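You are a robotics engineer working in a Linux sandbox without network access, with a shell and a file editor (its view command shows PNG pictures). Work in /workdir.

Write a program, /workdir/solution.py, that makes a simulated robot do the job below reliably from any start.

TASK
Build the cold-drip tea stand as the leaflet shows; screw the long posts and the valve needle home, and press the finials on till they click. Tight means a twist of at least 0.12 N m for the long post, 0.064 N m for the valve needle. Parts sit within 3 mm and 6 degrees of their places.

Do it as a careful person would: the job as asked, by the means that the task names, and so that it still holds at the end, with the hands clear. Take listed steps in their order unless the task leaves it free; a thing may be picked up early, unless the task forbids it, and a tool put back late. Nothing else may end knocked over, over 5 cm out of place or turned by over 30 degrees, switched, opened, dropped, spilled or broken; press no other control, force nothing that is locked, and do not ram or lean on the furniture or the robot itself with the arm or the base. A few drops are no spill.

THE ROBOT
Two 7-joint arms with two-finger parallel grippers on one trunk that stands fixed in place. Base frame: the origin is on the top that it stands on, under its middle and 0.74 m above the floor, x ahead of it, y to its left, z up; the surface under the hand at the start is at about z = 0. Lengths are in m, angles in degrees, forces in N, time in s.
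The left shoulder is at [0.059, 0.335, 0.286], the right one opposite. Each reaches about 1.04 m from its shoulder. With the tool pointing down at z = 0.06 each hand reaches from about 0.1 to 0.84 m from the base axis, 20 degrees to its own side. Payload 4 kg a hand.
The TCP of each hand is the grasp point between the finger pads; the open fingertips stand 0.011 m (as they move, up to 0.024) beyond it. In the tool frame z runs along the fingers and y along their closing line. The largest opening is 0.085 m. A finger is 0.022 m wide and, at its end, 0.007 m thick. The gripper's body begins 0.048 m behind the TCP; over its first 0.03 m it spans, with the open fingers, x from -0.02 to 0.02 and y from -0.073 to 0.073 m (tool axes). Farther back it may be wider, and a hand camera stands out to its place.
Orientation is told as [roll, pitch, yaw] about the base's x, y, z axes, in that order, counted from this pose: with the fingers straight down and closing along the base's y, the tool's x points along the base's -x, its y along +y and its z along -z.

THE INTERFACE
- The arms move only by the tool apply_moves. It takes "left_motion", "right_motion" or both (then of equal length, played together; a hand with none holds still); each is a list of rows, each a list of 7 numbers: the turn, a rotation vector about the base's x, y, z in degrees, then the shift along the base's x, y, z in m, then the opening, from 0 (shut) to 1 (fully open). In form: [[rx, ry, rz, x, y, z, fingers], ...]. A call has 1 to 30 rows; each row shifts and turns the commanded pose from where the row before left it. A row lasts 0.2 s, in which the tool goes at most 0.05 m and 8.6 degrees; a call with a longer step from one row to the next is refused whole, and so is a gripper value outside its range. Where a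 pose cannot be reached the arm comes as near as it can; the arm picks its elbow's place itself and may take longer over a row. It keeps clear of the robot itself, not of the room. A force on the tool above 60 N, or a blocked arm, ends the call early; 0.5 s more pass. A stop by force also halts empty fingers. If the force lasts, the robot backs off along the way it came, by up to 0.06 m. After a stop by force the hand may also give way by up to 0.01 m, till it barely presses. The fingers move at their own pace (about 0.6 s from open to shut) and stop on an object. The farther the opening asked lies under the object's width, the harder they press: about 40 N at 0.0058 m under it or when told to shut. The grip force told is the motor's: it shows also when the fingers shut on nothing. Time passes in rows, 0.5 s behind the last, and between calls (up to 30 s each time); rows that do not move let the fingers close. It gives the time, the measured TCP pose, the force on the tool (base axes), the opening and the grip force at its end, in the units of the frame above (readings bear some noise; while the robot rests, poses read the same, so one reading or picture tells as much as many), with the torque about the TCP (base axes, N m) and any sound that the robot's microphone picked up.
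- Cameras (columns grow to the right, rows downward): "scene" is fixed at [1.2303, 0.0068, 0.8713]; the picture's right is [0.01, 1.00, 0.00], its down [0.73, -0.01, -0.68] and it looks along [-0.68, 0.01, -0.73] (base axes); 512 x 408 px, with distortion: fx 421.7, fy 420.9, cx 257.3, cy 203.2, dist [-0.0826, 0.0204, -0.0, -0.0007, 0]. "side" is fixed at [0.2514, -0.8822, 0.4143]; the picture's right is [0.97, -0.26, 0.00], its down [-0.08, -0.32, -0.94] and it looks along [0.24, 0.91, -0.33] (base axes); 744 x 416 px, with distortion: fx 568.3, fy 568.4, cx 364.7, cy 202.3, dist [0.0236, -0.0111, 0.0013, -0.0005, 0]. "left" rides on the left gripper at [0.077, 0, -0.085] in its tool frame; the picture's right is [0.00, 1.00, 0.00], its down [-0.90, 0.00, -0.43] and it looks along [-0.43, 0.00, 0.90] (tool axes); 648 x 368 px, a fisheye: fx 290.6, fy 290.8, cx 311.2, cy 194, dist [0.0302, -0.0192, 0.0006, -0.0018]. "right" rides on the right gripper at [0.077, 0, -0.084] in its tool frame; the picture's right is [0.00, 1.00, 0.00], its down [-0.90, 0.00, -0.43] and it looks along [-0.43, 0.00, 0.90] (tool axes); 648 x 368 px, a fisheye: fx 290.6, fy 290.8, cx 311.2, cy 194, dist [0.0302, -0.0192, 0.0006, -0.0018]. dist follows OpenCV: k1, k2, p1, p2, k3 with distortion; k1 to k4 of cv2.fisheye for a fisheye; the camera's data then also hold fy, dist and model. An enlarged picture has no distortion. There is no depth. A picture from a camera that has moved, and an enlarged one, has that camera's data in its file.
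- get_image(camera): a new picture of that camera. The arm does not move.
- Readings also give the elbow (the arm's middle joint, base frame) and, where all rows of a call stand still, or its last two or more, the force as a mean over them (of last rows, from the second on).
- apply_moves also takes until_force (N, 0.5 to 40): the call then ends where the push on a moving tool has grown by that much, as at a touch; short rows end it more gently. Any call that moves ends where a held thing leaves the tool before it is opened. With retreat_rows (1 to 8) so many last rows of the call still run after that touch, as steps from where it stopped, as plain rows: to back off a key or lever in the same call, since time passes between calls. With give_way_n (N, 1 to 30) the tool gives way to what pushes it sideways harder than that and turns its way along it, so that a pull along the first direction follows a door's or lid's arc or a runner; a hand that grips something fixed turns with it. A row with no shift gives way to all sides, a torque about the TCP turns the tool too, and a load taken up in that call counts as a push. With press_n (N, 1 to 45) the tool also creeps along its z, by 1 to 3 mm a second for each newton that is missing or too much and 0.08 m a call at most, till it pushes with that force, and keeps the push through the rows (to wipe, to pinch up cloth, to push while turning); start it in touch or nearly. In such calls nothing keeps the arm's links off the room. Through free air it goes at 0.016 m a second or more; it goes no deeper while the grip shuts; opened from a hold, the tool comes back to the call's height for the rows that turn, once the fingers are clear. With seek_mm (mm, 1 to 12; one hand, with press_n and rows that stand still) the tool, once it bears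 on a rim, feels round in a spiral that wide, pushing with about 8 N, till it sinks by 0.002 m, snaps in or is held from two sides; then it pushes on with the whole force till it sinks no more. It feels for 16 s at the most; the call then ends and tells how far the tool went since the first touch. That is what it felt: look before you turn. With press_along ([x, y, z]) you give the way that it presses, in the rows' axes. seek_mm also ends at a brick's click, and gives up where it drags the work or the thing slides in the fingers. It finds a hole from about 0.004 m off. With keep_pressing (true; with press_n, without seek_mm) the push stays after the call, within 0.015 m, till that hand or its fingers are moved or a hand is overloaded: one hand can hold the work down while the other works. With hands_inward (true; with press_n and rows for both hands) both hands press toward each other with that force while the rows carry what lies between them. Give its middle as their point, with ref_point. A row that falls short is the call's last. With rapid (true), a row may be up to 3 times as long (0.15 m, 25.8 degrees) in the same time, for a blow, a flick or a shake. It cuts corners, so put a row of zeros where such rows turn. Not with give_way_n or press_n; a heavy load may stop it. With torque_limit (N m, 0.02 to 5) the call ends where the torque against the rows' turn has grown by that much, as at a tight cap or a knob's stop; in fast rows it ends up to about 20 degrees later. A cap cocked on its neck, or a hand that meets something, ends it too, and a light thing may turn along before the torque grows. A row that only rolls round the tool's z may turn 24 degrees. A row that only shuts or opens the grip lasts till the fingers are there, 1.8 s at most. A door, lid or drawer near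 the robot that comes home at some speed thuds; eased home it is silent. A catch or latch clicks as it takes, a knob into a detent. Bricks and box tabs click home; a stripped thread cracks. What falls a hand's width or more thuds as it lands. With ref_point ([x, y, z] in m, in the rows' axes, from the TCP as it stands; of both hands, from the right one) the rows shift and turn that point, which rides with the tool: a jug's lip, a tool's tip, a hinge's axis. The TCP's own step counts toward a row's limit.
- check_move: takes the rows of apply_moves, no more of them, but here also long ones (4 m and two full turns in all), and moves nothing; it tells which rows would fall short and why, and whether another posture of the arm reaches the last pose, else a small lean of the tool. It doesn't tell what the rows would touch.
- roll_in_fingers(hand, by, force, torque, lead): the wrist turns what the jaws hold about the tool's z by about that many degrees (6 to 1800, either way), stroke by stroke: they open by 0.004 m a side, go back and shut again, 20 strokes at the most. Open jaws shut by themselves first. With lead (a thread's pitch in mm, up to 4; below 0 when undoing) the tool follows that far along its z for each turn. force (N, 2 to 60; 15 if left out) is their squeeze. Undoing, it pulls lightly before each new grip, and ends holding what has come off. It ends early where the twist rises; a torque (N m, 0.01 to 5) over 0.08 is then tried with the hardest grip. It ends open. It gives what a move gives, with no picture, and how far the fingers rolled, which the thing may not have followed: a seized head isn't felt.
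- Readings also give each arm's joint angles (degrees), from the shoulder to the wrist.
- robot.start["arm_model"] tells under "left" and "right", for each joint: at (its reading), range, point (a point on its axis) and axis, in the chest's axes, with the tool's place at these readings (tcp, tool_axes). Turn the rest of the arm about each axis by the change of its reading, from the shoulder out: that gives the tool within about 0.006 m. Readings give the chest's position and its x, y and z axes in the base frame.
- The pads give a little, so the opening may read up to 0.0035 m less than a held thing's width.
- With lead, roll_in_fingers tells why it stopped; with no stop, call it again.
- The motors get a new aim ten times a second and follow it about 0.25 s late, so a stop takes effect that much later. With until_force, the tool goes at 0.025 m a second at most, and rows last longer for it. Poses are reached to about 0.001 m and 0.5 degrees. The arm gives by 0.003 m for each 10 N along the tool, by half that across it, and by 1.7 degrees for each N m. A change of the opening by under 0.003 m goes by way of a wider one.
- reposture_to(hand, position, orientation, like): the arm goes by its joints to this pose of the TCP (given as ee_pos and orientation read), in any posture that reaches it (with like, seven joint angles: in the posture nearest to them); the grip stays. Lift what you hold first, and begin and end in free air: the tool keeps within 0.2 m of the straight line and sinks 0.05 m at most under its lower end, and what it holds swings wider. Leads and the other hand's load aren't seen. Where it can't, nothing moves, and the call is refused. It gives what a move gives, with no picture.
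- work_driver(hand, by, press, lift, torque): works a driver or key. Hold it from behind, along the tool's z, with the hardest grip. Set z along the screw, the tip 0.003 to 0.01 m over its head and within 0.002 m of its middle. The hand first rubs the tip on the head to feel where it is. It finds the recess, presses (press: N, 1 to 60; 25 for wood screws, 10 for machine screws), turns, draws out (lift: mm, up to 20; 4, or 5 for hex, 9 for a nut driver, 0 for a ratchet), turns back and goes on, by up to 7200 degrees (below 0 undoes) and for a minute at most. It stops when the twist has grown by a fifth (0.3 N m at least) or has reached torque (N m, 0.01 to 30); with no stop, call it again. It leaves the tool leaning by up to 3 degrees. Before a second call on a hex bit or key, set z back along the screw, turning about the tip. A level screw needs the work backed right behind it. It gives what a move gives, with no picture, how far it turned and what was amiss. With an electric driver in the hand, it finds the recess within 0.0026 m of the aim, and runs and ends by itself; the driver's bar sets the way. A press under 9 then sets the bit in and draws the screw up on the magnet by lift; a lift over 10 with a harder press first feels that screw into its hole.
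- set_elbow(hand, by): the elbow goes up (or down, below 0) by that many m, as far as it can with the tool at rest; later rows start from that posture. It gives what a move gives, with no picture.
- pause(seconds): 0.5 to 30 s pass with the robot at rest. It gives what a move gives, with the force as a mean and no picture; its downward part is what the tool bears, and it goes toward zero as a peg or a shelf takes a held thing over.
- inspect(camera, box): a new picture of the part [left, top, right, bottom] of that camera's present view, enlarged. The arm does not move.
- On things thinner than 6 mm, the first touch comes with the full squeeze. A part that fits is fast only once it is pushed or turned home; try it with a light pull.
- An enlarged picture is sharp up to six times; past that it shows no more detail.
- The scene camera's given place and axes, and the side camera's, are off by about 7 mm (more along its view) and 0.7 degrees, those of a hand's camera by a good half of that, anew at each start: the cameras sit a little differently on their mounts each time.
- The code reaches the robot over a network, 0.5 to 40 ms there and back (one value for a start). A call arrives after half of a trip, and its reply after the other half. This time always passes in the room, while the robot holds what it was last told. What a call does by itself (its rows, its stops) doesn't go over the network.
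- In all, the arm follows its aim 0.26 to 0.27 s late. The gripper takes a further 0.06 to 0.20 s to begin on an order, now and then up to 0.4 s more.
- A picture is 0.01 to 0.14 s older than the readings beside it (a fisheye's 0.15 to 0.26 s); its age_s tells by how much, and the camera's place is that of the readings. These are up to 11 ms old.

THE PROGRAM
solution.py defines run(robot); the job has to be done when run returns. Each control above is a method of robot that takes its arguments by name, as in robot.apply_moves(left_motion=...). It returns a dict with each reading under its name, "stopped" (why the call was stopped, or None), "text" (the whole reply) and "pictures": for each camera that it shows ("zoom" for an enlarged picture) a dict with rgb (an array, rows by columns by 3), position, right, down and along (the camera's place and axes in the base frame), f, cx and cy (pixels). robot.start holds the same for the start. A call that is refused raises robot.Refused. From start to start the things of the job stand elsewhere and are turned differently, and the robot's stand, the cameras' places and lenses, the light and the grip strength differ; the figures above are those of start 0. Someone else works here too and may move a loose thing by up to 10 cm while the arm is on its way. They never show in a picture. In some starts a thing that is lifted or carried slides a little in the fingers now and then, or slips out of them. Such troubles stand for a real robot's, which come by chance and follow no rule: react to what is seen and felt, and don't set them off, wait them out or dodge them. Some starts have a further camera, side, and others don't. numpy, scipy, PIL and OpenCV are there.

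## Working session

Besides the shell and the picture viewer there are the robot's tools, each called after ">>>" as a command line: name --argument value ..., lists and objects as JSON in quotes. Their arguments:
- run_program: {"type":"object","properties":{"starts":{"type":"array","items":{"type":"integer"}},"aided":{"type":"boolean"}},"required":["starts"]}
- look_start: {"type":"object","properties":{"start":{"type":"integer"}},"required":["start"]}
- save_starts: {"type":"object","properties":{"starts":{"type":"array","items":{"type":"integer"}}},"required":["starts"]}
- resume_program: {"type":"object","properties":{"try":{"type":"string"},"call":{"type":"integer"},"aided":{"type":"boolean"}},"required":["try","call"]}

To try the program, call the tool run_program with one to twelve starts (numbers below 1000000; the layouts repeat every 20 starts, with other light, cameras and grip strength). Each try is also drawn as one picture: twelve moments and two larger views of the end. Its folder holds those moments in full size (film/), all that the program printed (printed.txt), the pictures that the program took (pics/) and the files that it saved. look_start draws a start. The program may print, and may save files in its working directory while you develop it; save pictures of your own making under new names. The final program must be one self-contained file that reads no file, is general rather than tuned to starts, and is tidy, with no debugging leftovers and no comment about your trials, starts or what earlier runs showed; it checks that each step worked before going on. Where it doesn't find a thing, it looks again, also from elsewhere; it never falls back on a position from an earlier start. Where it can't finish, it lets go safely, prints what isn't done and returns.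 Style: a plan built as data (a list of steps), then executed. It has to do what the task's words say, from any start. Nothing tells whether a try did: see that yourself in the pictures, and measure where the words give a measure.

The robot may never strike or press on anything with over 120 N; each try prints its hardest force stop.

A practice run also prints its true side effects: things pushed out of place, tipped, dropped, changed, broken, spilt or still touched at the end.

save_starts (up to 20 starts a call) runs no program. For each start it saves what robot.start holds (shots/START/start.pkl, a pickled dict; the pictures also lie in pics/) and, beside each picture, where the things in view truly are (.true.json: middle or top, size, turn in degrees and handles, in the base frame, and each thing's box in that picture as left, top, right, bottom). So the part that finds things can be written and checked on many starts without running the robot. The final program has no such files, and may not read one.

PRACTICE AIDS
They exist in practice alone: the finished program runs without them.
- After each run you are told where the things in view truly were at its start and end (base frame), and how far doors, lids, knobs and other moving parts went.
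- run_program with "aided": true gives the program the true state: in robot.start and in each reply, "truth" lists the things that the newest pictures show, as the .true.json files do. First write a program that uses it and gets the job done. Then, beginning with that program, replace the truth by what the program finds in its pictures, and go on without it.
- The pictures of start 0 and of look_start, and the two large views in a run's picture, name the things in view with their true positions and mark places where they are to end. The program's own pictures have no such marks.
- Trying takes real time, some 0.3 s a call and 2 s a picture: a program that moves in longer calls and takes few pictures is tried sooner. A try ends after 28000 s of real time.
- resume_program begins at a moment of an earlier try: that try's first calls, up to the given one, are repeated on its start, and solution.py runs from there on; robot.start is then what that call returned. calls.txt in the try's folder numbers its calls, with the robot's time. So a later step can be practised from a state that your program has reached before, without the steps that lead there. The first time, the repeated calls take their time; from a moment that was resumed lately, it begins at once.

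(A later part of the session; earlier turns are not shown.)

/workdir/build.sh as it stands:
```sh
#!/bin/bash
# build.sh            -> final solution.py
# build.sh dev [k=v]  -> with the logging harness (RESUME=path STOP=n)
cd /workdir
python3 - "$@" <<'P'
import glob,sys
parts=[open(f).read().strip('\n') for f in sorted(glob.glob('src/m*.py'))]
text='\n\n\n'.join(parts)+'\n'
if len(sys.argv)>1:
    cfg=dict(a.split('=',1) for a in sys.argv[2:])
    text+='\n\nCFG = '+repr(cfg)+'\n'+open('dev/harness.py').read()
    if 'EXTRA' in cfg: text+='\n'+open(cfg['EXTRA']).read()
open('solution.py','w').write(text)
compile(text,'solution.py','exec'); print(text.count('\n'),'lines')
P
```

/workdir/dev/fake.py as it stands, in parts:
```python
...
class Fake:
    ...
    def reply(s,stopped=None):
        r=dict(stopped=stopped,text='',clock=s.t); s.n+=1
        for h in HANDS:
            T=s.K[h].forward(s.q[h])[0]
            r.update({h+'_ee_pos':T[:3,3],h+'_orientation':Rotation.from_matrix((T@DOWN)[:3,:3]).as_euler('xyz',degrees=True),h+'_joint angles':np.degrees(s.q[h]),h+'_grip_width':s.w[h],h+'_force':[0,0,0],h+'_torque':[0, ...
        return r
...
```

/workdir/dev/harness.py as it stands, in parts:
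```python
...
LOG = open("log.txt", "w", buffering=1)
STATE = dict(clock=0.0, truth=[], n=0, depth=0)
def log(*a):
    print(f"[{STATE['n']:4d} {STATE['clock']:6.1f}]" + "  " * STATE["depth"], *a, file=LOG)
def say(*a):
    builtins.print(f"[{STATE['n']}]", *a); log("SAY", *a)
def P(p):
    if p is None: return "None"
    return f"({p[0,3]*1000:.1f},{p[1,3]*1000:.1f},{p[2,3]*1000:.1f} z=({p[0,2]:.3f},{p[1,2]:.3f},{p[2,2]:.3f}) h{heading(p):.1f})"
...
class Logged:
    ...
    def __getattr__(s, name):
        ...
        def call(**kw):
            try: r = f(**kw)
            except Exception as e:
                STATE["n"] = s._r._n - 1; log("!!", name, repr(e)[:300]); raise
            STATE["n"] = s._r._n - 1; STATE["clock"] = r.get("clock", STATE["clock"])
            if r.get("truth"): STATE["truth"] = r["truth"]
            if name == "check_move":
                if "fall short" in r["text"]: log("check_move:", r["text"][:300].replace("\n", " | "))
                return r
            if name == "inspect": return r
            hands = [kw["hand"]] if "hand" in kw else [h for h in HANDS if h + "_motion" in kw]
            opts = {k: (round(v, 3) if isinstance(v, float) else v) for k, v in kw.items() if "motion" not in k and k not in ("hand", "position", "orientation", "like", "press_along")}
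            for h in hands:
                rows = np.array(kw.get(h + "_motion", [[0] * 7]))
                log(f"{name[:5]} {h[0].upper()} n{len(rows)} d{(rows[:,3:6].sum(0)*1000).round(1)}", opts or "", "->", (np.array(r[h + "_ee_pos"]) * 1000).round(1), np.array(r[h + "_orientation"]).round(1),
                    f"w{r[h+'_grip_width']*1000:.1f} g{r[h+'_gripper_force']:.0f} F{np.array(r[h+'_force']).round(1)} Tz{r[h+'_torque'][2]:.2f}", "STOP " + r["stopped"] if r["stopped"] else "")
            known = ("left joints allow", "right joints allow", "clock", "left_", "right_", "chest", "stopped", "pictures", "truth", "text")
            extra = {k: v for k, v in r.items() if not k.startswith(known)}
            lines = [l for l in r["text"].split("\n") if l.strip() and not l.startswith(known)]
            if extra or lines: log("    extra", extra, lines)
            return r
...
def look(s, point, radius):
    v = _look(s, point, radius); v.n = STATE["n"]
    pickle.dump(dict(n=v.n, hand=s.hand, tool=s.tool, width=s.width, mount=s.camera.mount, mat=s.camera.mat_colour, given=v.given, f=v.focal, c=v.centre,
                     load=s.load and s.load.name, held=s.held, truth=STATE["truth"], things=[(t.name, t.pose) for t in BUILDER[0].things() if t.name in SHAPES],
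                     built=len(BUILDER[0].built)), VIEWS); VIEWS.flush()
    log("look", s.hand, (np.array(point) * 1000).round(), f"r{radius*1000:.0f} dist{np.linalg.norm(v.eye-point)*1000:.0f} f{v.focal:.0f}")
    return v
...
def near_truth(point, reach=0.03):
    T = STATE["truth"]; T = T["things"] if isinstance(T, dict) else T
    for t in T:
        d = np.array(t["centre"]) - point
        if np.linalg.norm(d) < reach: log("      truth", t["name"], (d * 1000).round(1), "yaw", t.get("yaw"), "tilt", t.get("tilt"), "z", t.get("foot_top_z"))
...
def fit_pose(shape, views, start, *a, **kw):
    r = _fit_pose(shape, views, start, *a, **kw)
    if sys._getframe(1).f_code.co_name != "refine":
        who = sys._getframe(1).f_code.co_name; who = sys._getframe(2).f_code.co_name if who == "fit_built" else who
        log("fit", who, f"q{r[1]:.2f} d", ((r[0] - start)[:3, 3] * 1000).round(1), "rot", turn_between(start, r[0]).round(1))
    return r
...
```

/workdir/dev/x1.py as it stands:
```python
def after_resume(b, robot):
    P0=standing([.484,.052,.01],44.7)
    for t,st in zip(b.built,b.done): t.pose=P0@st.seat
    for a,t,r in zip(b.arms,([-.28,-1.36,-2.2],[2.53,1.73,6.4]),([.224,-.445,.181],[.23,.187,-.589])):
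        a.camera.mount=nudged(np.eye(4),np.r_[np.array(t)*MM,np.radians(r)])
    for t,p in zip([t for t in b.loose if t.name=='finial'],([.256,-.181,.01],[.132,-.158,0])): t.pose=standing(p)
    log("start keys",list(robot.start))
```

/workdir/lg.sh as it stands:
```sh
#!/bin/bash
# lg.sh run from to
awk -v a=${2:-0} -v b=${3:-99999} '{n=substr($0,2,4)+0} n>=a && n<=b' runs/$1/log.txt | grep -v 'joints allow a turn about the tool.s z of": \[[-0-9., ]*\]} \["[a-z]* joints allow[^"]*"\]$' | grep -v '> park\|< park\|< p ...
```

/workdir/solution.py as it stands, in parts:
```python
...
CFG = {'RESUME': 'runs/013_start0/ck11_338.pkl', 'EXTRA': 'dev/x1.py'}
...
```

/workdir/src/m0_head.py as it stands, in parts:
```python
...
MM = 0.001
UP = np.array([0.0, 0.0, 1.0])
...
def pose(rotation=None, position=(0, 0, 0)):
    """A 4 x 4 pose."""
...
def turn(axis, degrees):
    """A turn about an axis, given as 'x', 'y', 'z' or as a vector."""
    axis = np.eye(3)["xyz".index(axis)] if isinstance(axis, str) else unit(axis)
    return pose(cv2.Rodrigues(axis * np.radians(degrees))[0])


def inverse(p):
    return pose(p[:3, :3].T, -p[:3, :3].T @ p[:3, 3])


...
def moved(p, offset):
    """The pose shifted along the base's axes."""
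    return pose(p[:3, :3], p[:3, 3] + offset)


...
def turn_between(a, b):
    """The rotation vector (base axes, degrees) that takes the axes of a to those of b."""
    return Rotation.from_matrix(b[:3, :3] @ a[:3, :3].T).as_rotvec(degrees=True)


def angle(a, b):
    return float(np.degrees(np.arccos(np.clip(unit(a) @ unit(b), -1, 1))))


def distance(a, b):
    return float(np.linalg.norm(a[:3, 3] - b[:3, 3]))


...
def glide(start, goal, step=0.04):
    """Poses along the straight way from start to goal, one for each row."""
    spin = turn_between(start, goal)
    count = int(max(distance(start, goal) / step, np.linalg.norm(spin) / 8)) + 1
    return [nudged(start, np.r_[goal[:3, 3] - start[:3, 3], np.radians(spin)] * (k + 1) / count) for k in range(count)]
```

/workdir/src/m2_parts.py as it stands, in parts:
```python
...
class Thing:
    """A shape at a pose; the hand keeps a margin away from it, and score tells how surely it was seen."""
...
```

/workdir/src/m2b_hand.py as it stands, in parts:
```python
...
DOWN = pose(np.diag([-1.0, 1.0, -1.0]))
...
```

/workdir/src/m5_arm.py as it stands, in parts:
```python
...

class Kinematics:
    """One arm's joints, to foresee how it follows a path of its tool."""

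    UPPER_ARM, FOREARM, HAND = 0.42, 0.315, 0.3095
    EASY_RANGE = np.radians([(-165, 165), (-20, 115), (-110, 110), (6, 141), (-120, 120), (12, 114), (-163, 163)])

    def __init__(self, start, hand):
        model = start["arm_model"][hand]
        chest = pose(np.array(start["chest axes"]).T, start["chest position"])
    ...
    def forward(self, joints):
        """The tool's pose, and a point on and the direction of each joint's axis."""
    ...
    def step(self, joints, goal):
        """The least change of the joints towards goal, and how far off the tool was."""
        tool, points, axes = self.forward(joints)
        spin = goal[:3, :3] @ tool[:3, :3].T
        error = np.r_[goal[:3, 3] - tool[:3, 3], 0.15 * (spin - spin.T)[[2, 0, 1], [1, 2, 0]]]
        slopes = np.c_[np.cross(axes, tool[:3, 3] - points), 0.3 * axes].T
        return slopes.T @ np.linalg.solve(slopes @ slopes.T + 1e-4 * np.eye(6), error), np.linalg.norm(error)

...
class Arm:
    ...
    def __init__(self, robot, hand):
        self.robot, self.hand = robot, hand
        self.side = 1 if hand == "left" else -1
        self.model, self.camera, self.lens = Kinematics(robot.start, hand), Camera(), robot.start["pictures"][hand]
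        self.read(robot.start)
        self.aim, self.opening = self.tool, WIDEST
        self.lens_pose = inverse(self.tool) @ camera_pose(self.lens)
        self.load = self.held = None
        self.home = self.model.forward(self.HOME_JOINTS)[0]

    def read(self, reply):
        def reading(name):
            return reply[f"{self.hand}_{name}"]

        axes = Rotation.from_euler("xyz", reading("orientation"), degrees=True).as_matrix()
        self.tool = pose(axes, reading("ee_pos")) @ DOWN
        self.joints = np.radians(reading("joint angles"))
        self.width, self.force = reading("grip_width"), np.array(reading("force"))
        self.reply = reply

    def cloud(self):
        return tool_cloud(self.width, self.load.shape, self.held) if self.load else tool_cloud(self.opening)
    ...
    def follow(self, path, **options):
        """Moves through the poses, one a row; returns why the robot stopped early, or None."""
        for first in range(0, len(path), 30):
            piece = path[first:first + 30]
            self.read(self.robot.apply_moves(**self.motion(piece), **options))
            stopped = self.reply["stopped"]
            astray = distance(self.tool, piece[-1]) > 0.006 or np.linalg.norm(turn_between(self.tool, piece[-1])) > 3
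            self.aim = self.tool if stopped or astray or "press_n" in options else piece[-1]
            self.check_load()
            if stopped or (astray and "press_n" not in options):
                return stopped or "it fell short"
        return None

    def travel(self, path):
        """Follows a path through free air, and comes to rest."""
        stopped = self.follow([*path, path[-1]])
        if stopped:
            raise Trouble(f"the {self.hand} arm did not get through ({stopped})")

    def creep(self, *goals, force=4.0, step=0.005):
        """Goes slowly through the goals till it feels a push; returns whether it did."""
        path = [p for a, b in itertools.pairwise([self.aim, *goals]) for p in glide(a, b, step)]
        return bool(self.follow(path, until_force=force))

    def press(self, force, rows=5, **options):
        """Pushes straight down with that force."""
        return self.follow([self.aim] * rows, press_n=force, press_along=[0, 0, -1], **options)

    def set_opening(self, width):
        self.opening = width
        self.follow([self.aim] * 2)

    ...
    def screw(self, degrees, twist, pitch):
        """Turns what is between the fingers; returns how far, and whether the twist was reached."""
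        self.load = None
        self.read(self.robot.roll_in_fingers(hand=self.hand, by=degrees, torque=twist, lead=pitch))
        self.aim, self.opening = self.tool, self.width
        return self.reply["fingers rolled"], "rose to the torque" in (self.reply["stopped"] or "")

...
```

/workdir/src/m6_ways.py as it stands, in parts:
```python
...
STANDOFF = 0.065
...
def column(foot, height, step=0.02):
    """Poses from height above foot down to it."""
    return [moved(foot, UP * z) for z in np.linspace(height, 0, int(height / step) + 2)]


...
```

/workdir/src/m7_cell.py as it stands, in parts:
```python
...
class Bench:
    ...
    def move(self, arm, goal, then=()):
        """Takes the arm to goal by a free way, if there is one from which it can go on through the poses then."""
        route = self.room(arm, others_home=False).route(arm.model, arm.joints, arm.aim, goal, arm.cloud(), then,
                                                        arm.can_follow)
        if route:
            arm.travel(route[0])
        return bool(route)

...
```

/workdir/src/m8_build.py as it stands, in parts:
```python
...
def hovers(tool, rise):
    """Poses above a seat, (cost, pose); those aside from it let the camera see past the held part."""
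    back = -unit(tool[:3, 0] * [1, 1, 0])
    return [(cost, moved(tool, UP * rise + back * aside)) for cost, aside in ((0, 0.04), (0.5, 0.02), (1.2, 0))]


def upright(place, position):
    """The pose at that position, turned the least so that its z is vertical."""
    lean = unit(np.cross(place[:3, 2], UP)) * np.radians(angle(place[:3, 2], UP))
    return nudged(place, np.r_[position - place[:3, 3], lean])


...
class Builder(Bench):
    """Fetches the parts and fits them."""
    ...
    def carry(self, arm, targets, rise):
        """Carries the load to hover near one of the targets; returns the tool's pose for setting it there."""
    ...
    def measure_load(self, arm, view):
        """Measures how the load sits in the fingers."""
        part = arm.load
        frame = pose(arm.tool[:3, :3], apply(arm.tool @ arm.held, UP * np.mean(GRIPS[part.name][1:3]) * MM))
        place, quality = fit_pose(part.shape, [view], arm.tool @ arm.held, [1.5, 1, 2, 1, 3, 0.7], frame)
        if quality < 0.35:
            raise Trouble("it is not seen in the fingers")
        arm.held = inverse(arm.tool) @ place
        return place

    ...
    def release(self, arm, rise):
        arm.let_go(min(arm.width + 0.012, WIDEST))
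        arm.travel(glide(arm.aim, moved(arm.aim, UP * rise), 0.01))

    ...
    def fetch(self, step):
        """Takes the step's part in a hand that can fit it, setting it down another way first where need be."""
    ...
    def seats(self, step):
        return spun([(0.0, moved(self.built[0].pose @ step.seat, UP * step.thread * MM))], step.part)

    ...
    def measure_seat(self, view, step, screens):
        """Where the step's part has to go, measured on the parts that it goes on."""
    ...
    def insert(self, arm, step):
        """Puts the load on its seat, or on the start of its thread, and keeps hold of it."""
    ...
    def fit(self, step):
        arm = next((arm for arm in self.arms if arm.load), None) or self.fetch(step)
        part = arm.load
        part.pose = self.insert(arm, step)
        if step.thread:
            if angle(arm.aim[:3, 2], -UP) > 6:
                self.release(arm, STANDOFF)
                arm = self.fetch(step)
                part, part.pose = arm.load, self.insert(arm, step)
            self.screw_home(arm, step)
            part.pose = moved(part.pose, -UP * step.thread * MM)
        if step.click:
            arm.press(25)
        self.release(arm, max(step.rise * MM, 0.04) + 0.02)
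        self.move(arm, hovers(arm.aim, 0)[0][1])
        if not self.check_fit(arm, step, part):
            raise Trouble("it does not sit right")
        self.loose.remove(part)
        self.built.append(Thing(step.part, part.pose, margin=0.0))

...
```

View /workdir/runs/014_start0/film.png

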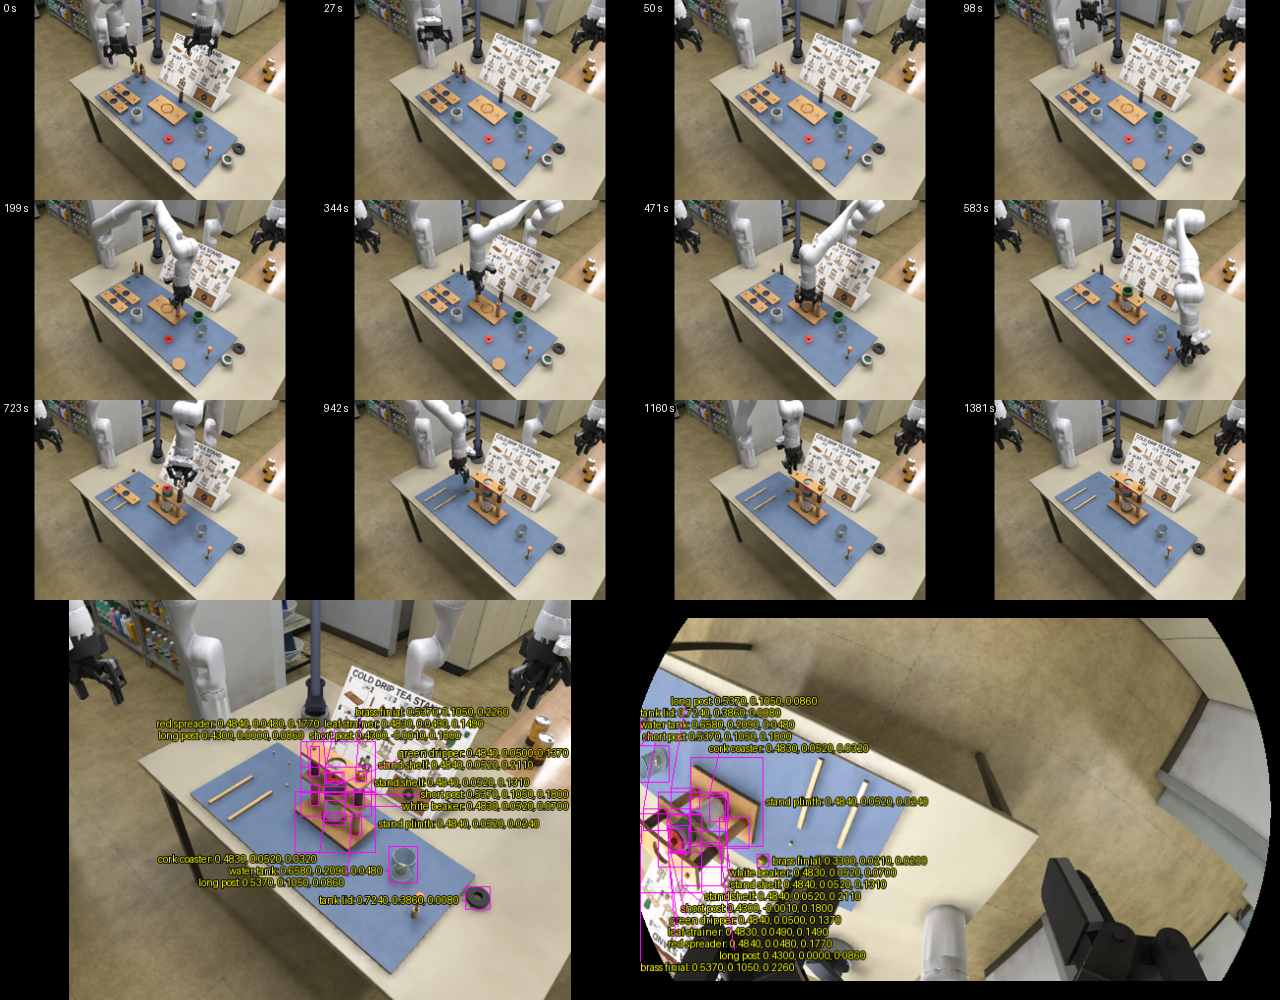

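```bash
cd /workdir && W=200 ./lg.sh 014_start0 70 330 | sed 's/\[\[.*\]\]//' | grep -v 'apply\|look\|fit \|held\|measure_seat' | cut -c1-175 | head -90
```

```text
[ 77 867.1] < study = True
[ 77 867.1] < choose_grasp [finial(130.8,-158.0,-0.0 h0.0)s0.94] list7 list24 0.022 = None
[ 77 867.1] > reposition finial(130.8,-158.0,-0.0 h0.0)s0.94
[ 80 887.9] repos R n1 d[0 0 0] -> [ 471.1 -454.5 391.4] [ 0.2 -0.2 163. ] w85.3 g0 F[-0.2 0.8 -0.1] Tz-0.01 
[ 83 893.3] < confirm left finial(130.8,-158.0,-0.0 h0.0)s0.94 = True
[ 83 893.3] truth brass finial [ 0.9 1. -0. ] yaw 173.0 tilt 0 z [0.0, 0.02]
[ 86 900.5] > set_down left list144
[ 89 905.7] truth brass finial [0.5 0.4 0.8] yaw 113.0 tilt 0 z [0.052, 0.072]
[ 93 914.9] < set_down = None cpu1.3
[ 93 914.9] < reposition = None cpu10.9
[ 93 914.9] > study right finial(331.2,-56.3,10.0 h150.0)s0.93
[ 104 928.7] < study = True cpu1.1
[ 104 928.7] < choose_grasp [finial(332.0,-55.8,10.0 h0.0)s0.89] list7 list24 0.022 = None cpu1.2
[ 104 928.7] > reposition finial(332.0,-55.8,10.0 h0.0)s0.89
[ 107 943.4] < confirm right finial(332.0,-55.8,10.0 h0.0)s0.89 = True
[ 107 943.4] truth brass finial [0.1 0.2 0. ] yaw 113.0 tilt 0 z [0.01, 0.03]
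[ 110 950.8] > set_down right list144
[ 113 953.7] truth brass finial [-0.5 0.4 0.5] yaw 113.0 tilt 0 z [0.049, 0.07]
[ 117 962.6] < set_down = None cpu1.7
[ 117 962.6] < reposition = None cpu13.2
[ 117 962.6] > study right finial(330.9,-54.1,10.0 h-60.0)s0.86
[ 126 969.6] < study = True cpu1.1
[ 126 969.6] < choose_grasp [finial(329.0,-53.9,10.0 h0.0)s0.87] list7 list24 0.022 = None cpu1.4
[ 126 969.6] > reposition finial(329.0,-53.9,10.0 h0.0)s0.87
[ 129 985.8] < confirm right finial(329.0,-53.9,10.0 h0.0)s0.87 = True
[ 129 985.8] truth brass finial [0.6 0.2 0. ] yaw 113.0 tilt 0 z [0.01, 0.03]
[ 132 993.0] > set_down right list144
[ 136 1005.1] truth brass finial [ 0.3 0.8 -0.5] yaw 144.0 tilt 0 z [0.048, 0.068]
[ 140 1013.8] < set_down = None cpu1.9
[ 140 1013.8] < reposition = None cpu14.5
[ 140 1013.8] > study right finial(329.3,-55.1,10.0 h105.0)s0.87
[ 149 1022.4] < study = True cpu1.0
[ 149 1022.4] < choose_grasp [finial(329.6,-56.2,10.0 h-0.0)s0.92] list7 list24 0.022 = None cpu1.2
[ 149 1022.4] > reposition finial(329.6,-56.2,10.0 h-0.0)s0.92
[ 152 1037.0] < confirm right finial(329.6,-56.2,10.0 h-0.0)s0.92 = True
[ 152 1037.0] truth brass finial [-0.4 0.3 0. ] yaw 144.0 tilt 0 z [0.01, 0.03]
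[ 155 1043.9] > set_down right list144
[ 158 1046.7] truth brass finial [-0.2 0.2 -0.2] yaw 159.0 tilt 0 z [0.05, 0.07]
[ 162 1055.6] < set_down = None cpu1.6
[ 162 1055.6] < reposition = None cpu12.7
[ 162 1055.6] > study right finial(329.9,-54.4,10.0 h-75.0)s0.88
[ 171 1062.5] < study = True cpu1.0
[ 171 1062.5] < choose_grasp [finial(328.1,-54.4,10.0 h0.0)s0.86] list7 list24 0.022 = None cpu1.2
[ 171 1062.5] > reposition finial(328.1,-54.4,10.0 h0.0)s0.86
[ 174 1077.6] < confirm right finial(328.1,-54.4,10.0 h0.0)s0.86 = True
[ 174 1077.6] truth brass finial [ 1.6 0. -0. ] yaw 159.0 tilt 0 z [0.01, 0.03]
[ 177 1084.5] > set_down right list144
[ 181 1096.0] truth brass finial [0.3 0.4 0.1] yaw -156.0 tilt 1 z [0.051, 0.072]
[ 185 1105.2] < set_down = None cpu1.7
[ 185 1105.2] < reposition = None cpu13.4
[ 185 1105.2] > study right finial(332.0,-55.8,10.0 h105.0)s0.85
[ 194 1113.7] < study = True
[ 194 1113.7] < choose_grasp [finial(330.2,-56.1,10.0 h-0.0)s0.92] list7 list24 0.022 = None cpu1.1
[ 194 1113.7] > reposition finial(330.2,-56.1,10.0 h-0.0)s0.92
[ 197 1127.6] < confirm right finial(330.2,-56.1,10.0 h-0.0)s0.92 = True
[ 197 1127.6] truth brass finial [-0.1 0.7 0. ] yaw -156.0 tilt 0 z [0.01, 0.03]
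[ 200 1134.8] > set_down right list144
[ 203 1139.2] truth brass finial [0.1 0.5 0.5] yaw -156.0 tilt 0 z [0.052, 0.072]
[ 207 1148.3] < set_down = None cpu1.6
[ 207 1148.3] < reposition = None cpu12.0
[ 207 1148.3] > study right finial(329.8,-55.9,10.0 h-90.0)s0.87
[ 217 1160.4] < study = True cpu1.1
[ 217 1160.4] < choose_grasp [finial(328.6,-55.6,10.0 h0.0)s0.90] list7 list24 0.022 = None cpu1.1
[ 217 1160.4] > reposition finial(328.6,-55.6,10.0 h0.0)s0.90
[ 220 1176.3] < confirm right finial(328.6,-55.6,10.0 h0.0)s0.90 = True
[ 220 1176.3] truth brass finial [ 1.1 -0. -0. ] yaw -156.0 tilt 0 z [0.01, 0.03]
[ 223 1183.5] > set_down right list144
[ 226 1187.3] truth brass finial [-0.5 1.1 -0.2] yaw -96.0 tilt 1 z [0.051, 0.071]
[ 230 1196.5] < set_down = None cpu1.4
[ 230 1196.5] < reposition = None cpu12.4
[ 230 1196.5] > study right finial(329.2,-54.9,10.0 h105.0)s0.85
[ 239 1205.2] < study = True cpu1.0
[ 239 1205.2] < choose_grasp [finial(328.6,-54.5,10.0 h-0.0)s0.93] list7 list24 0.022 = None cpu1.3
[ 239 1205.2] > reposition finial(328.6,-54.5,10.0 h-0.0)s0.93
[ 242 1221.1] < confirm right finial(328.6,-54.5,10.0 h-0.0)s0.93 = True
[ 242 1221.1] truth brass finial [0.8 0. 0. ] yaw -96.0 tilt 0 z [0.01, 0.03]
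[ 245 1228.3] < reposition TROUBLE it slipped out of the fingers
[ 245 1228.3] SAY finial: it slipped out of the fingers
[ 245 1228.3] > fetch finial@75,206
[ 245 1228.3] > take_stock list5
[ 261 1246.9] repos L n1 d[0 0 0] -> [471.8 454.2 391.6] [ 0. 0.1 -163.1] w85.1 g0 F[ 0.1 -0.3 0.7] Tz0.01 
[ 292 1286.6] < take_stock = None cpu9.7
[ 292 1286.6] needle(767.9,220.2,10.1 z=(0.034,0.023,0.999) h0.1)s0.41 tilt2
[ 292 1286.6] lid(727.2,386.8,0.0 h0.1)s0.47 tilt0
[ 292 1286.6] tank(658.4,208.6,10.0 h-0.2)s0.51 tilt0
[ 292 1286.6] finial(320.3,-47.6,21.0 z=(0.516,-0.857,0.003) h-18.4)s0.43 tilt90
[ 292 1286.6] > study right finial(320.3,-47.6,21.0 z=(0.516,-0.857,0.003) h-18.4)s0.43
[ 302 1307.9] < study = True cpu1.2
[ 305 1316.4] repos R n1 d[0 0 0] -> [ 471.6 -454.2 391.9] [ -0.1 0.1 163. ] w84.9 g0 F[ 0. -0.5 -0.3] Tz-0.01 
[ 308 1320.8] < confirm left finial(326.8,-54.4,10.0 h0.0)s0.91 = True
```

```bash
cd /workdir && python3 - <<'EOF'
s=open('src/m5_arm.py').read()
s=s.replace('''        stopped = self.follow([*path, path[-1]])
        if stopped:''','''        stopped = self.follow([*path, path[-1]])
        if stopped == FELL_SHORT and distance(self.tool, path[-1]) < 0.025:
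            stopped = self.follow(glide(self.aim, path[-1], 0.01))
        if stopped:''')
s=s.replace('''return stopped or "it fell short"''','''return stopped or FELL_SHORT''')
s=s.replace('''class Kinematics:''','''FELL_SHORT = "it fell short"


class Kinematics:''')
s=s.replace('''        self.load = self.held = None
        self.home''','''        self.load = self.held = None
        self.home''')
s=s.replace('''        self.reply = reply
''','''        self.reply = reply
        self.snaps = getattr(self, "snaps", 0) + ("snap" in str(reply.get("heard")))
''')
open('src/m5_arm.py','w').write(s)
s=open('src/m8_build.py').read()
s=s.replace('''        part = arm.load
        part.pose = self.insert(arm, step)
''','''        part, arm.snaps = arm.load, 0
        part.pose = self.insert(arm, step)
''')
s=s.replace('''        if step.click:
            arm.press(25)
''','''        for force in (12, 25) if step.click else ():
            if not arm.snaps:
                arm.press(force)
''')
open('src/m8_build.py','w').write(s)
s=open('dev/harness.py').read()
s=s.replace('''    builtins.print(f"[{STATE['n']}]", *a); log("SAY", *a)''','''    builtins.print(f"[{STATE['n']}]", *a); log("SAY", *a)
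    STATE["said"] = STATE.get("said", 0) + 1
    if STATE["said"] > int(CFG.get("TROUBLES", 99)): raise RuntimeError("enough trouble")''')
s=s.replace('''            if name == "inspect": return r''','''            if name == "inspect": return r
            if STATE["clock"] > float(CFG.get("CLOCK", 1e9)): raise RuntimeError("out of time")
            if r["stopped"] or "press_n" in kw: print(STATE["n"], r["text"], "\\n", file=TEXT)''')
s=s.replace('''STATE = dict(''','''TEXT = open("texts.txt", "w", buffering=1)
STATE = dict(''')
open('dev/harness.py','w').write(s)
EOF
cat >> dev/x1.py <<'EOF'
_fit = Builder.fit
def fit(self, step):
    if step.part != "needle": return _fit(self, step)
    arm = self.fetch(step); part = arm.load
    rise = step.rise * MM
    target = self.carry(arm, self.seats(step), rise) @ arm.held
    view = arm.look(target[:3, 3] + UP * (rise + part.shape.height) / 2, 0.11)
    place = self.measure_load(arm, view)
    seat = moved(self.measure_seat(view, step, [(part.shape, place)]), UP * step.thread * MM)
    tool = upright(place, seat[:3, 3]) @ inverse(arm.held)
    arm.creep(moved(tool, UP * rise)); arm.aim = arm.tool
    arm.creep(moved(tool, UP * 0.025)); arm.aim = moved(arm.aim, (arm.tool - arm.aim)[:3, 3] / 2)
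    v = arm.look(seat[:3, 3] + UP * 0.04, 0.06)
    arm.creep(moved(tool, -UP * 0.015), step=0.002)
    log("NEEDLE foot", P(arm.tool @ arm.held), "tool", P(arm.tool))
    v = arm.look(seat[:3, 3] + UP * 0.04, 0.06)
    arm.press(5); log("NEEDLE foot", P(arm.tool @ arm.held))
    if angle(arm.aim[:3, 2], -UP) > 6:
        part.pose = arm.tool @ arm.held
        self.release(arm, STANDOFF)
        self.move(arm, hovers(arm.aim, 0)[0][1]); v = arm.look(part.middle, 0.06)
        p, q = fit_pose(part.shape, [v], part.pose, [2, 2, 2, 3, 3, 1]); log("NEEDLE let go", P(p), q); part.pose = p
        held = pose(DOWN[:3, :3], [0, 0, 0.088 + 0.003])
        tools = sorted([upright(p, seat[:3, 3] * [1, 1, 0] + UP * p[2, 3]) @ turn("z", s) @ inverse(held) for s in range(0, 360, 30)], key=lambda t: np.linalg.norm(turn_between(arm.aim, t)))
        arm.opening = 0.036
        tool = next(t for t in tools if self.move(arm, moved(t, UP * 0.05), column(t, 0.05)))
        arm.aim = arm.tool; arm.creep(tool); arm.set_opening(0.0); arm.held = held
    def tank():
        arm.look(seat[:3, 3] + UP * 0.04, 0.06); near_truth(seat[:3, 3] + UP * 0.02, 0.05)
    tank()
    for k in range(8):
        deg, tight = arm.screw(360, step.twist, 1.0); log("NEEDLE foot", P(arm.tool @ arm.held)); tank()
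        if tight: break
        if abs(arm.joints[6]) > np.radians(120):
            back = np.sign(arm.joints[6]) * (arm.model.forward(arm.joints)[2][6] @ arm.tool[:3, 2])
            arm.travel(glide(arm.aim, arm.aim @ turn("z", -90 * back)))
    self.release(arm, 0.06); self.move(arm, hovers(arm.aim, 0)[0][1])
    v = arm.look(seat[:3, 3] + UP * 0.05, 0.06)
    p, q = fit_pose(part.shape, [v], seat, [2, 2, 4, 1, 1, 1]); log("NEEDLE end", P(p), q)
    self.loose.remove(part); self.built.append(Thing("needle", p, margin=0.0))
Builder.fit = fit
EOF
./build.sh dev RESUME=runs/013_start0/ck11_338.pkl EXTRA=dev/x1.py TROUBLES=3 CLOCK=1350
```

```text
2079 lines
```

>>> resume_program --try "013_start0" --call 337 --aided true

```text
start 0: the program ran to its end; ended at 1231 s after 163 calls; force stops 0; side effects: none; picture: runs/015_start0/film.png
truly, at the start (base frame, m): stand plinth middle [0.484, 0.053, 0.024], turned 45.0 degrees; cork coaster middle [0.803, 0.095, 0.016], turned 104.0 degrees; white beaker middle [0.549, -0.103, 0.042], turned 164.0 degrees; stand shelf middle [0.371, -0.18, 0.025], turned 45.0 degrees; short post middle [0.173, -0.102, 0.054], turned 109.0 degrees; stand shelf middle [0.433, -0.243, 0.025], turned 45.0 degrees; short post middle [0.419, 0.131, 0.054], turned 158.0 degrees; green dripper middle [0.555, 0.209, 0.035], turned 45.0 degrees; leaf strainer middle [0.795, 0.308, 0.023], turned 106.0 degrees; red spreader middle [0.673, 0.055, 0.022], turned -132.0 degrees; water tank middle [0.658, 0.209, 0.048], turned -144.0 degrees; tank lid middle [0.724, 0.386, 0.008], turned 56.0 degrees; long post middle [0.202, -0.131, 0.07], turned 45.0 degrees; brass finial middle [0.132, -0.158, 0.01], turned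 173.0 degrees; long post middle [0.251, -0.081, 0.07], turned 45.0 degrees; brass finial middle [0.256, -0.181, 0.02], turned -144.0 degrees
truly, at the end (base frame, m): stand plinth middle [0.484, 0.053, 0.024], turned 45.0 degrees; cork coaster middle [0.483, 0.052, 0.032], turned 168.0 degrees; white beaker middle [0.483, 0.052, 0.07], turned 118.0 degrees; stand shelf middle [0.483, 0.052, 0.211], turned 45.0 degrees; short post middle [0.537, 0.105, 0.18], turned 108.0 degrees; stand shelf middle [0.484, 0.052, 0.131], turned 45.0 degrees; short post middle [0.43, 0.0, 0.18], turned 158.0 degrees; green dripper middle [0.484, 0.05, 0.137], turned 51.0 degrees; leaf strainer middle [0.483, 0.049, 0.149], turned 95.0 degrees; red spreader middle [0.484, 0.049, 0.177], turned -133.0 degrees; water tank middle [0.484, 0.052, 0.245], turned 156.0 degrees; tank lid middle [0.484, 0.051, 0.284], turned 54.0 degrees; long post middle [0.43, 0.0, 0.086], turned 46.0 degrees; brass finial middle [0.43, 0.0, 0.226], turned 172.0 degrees; long post middle [0.537, 0.105, 0.086], turned 5.0 degrees; brass finial middle [0.537, 0.105, 0.226], turned -145.0 degrees
[161] The stand is built.
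clock 1231 calls 163 cpu 13 mem 171
```

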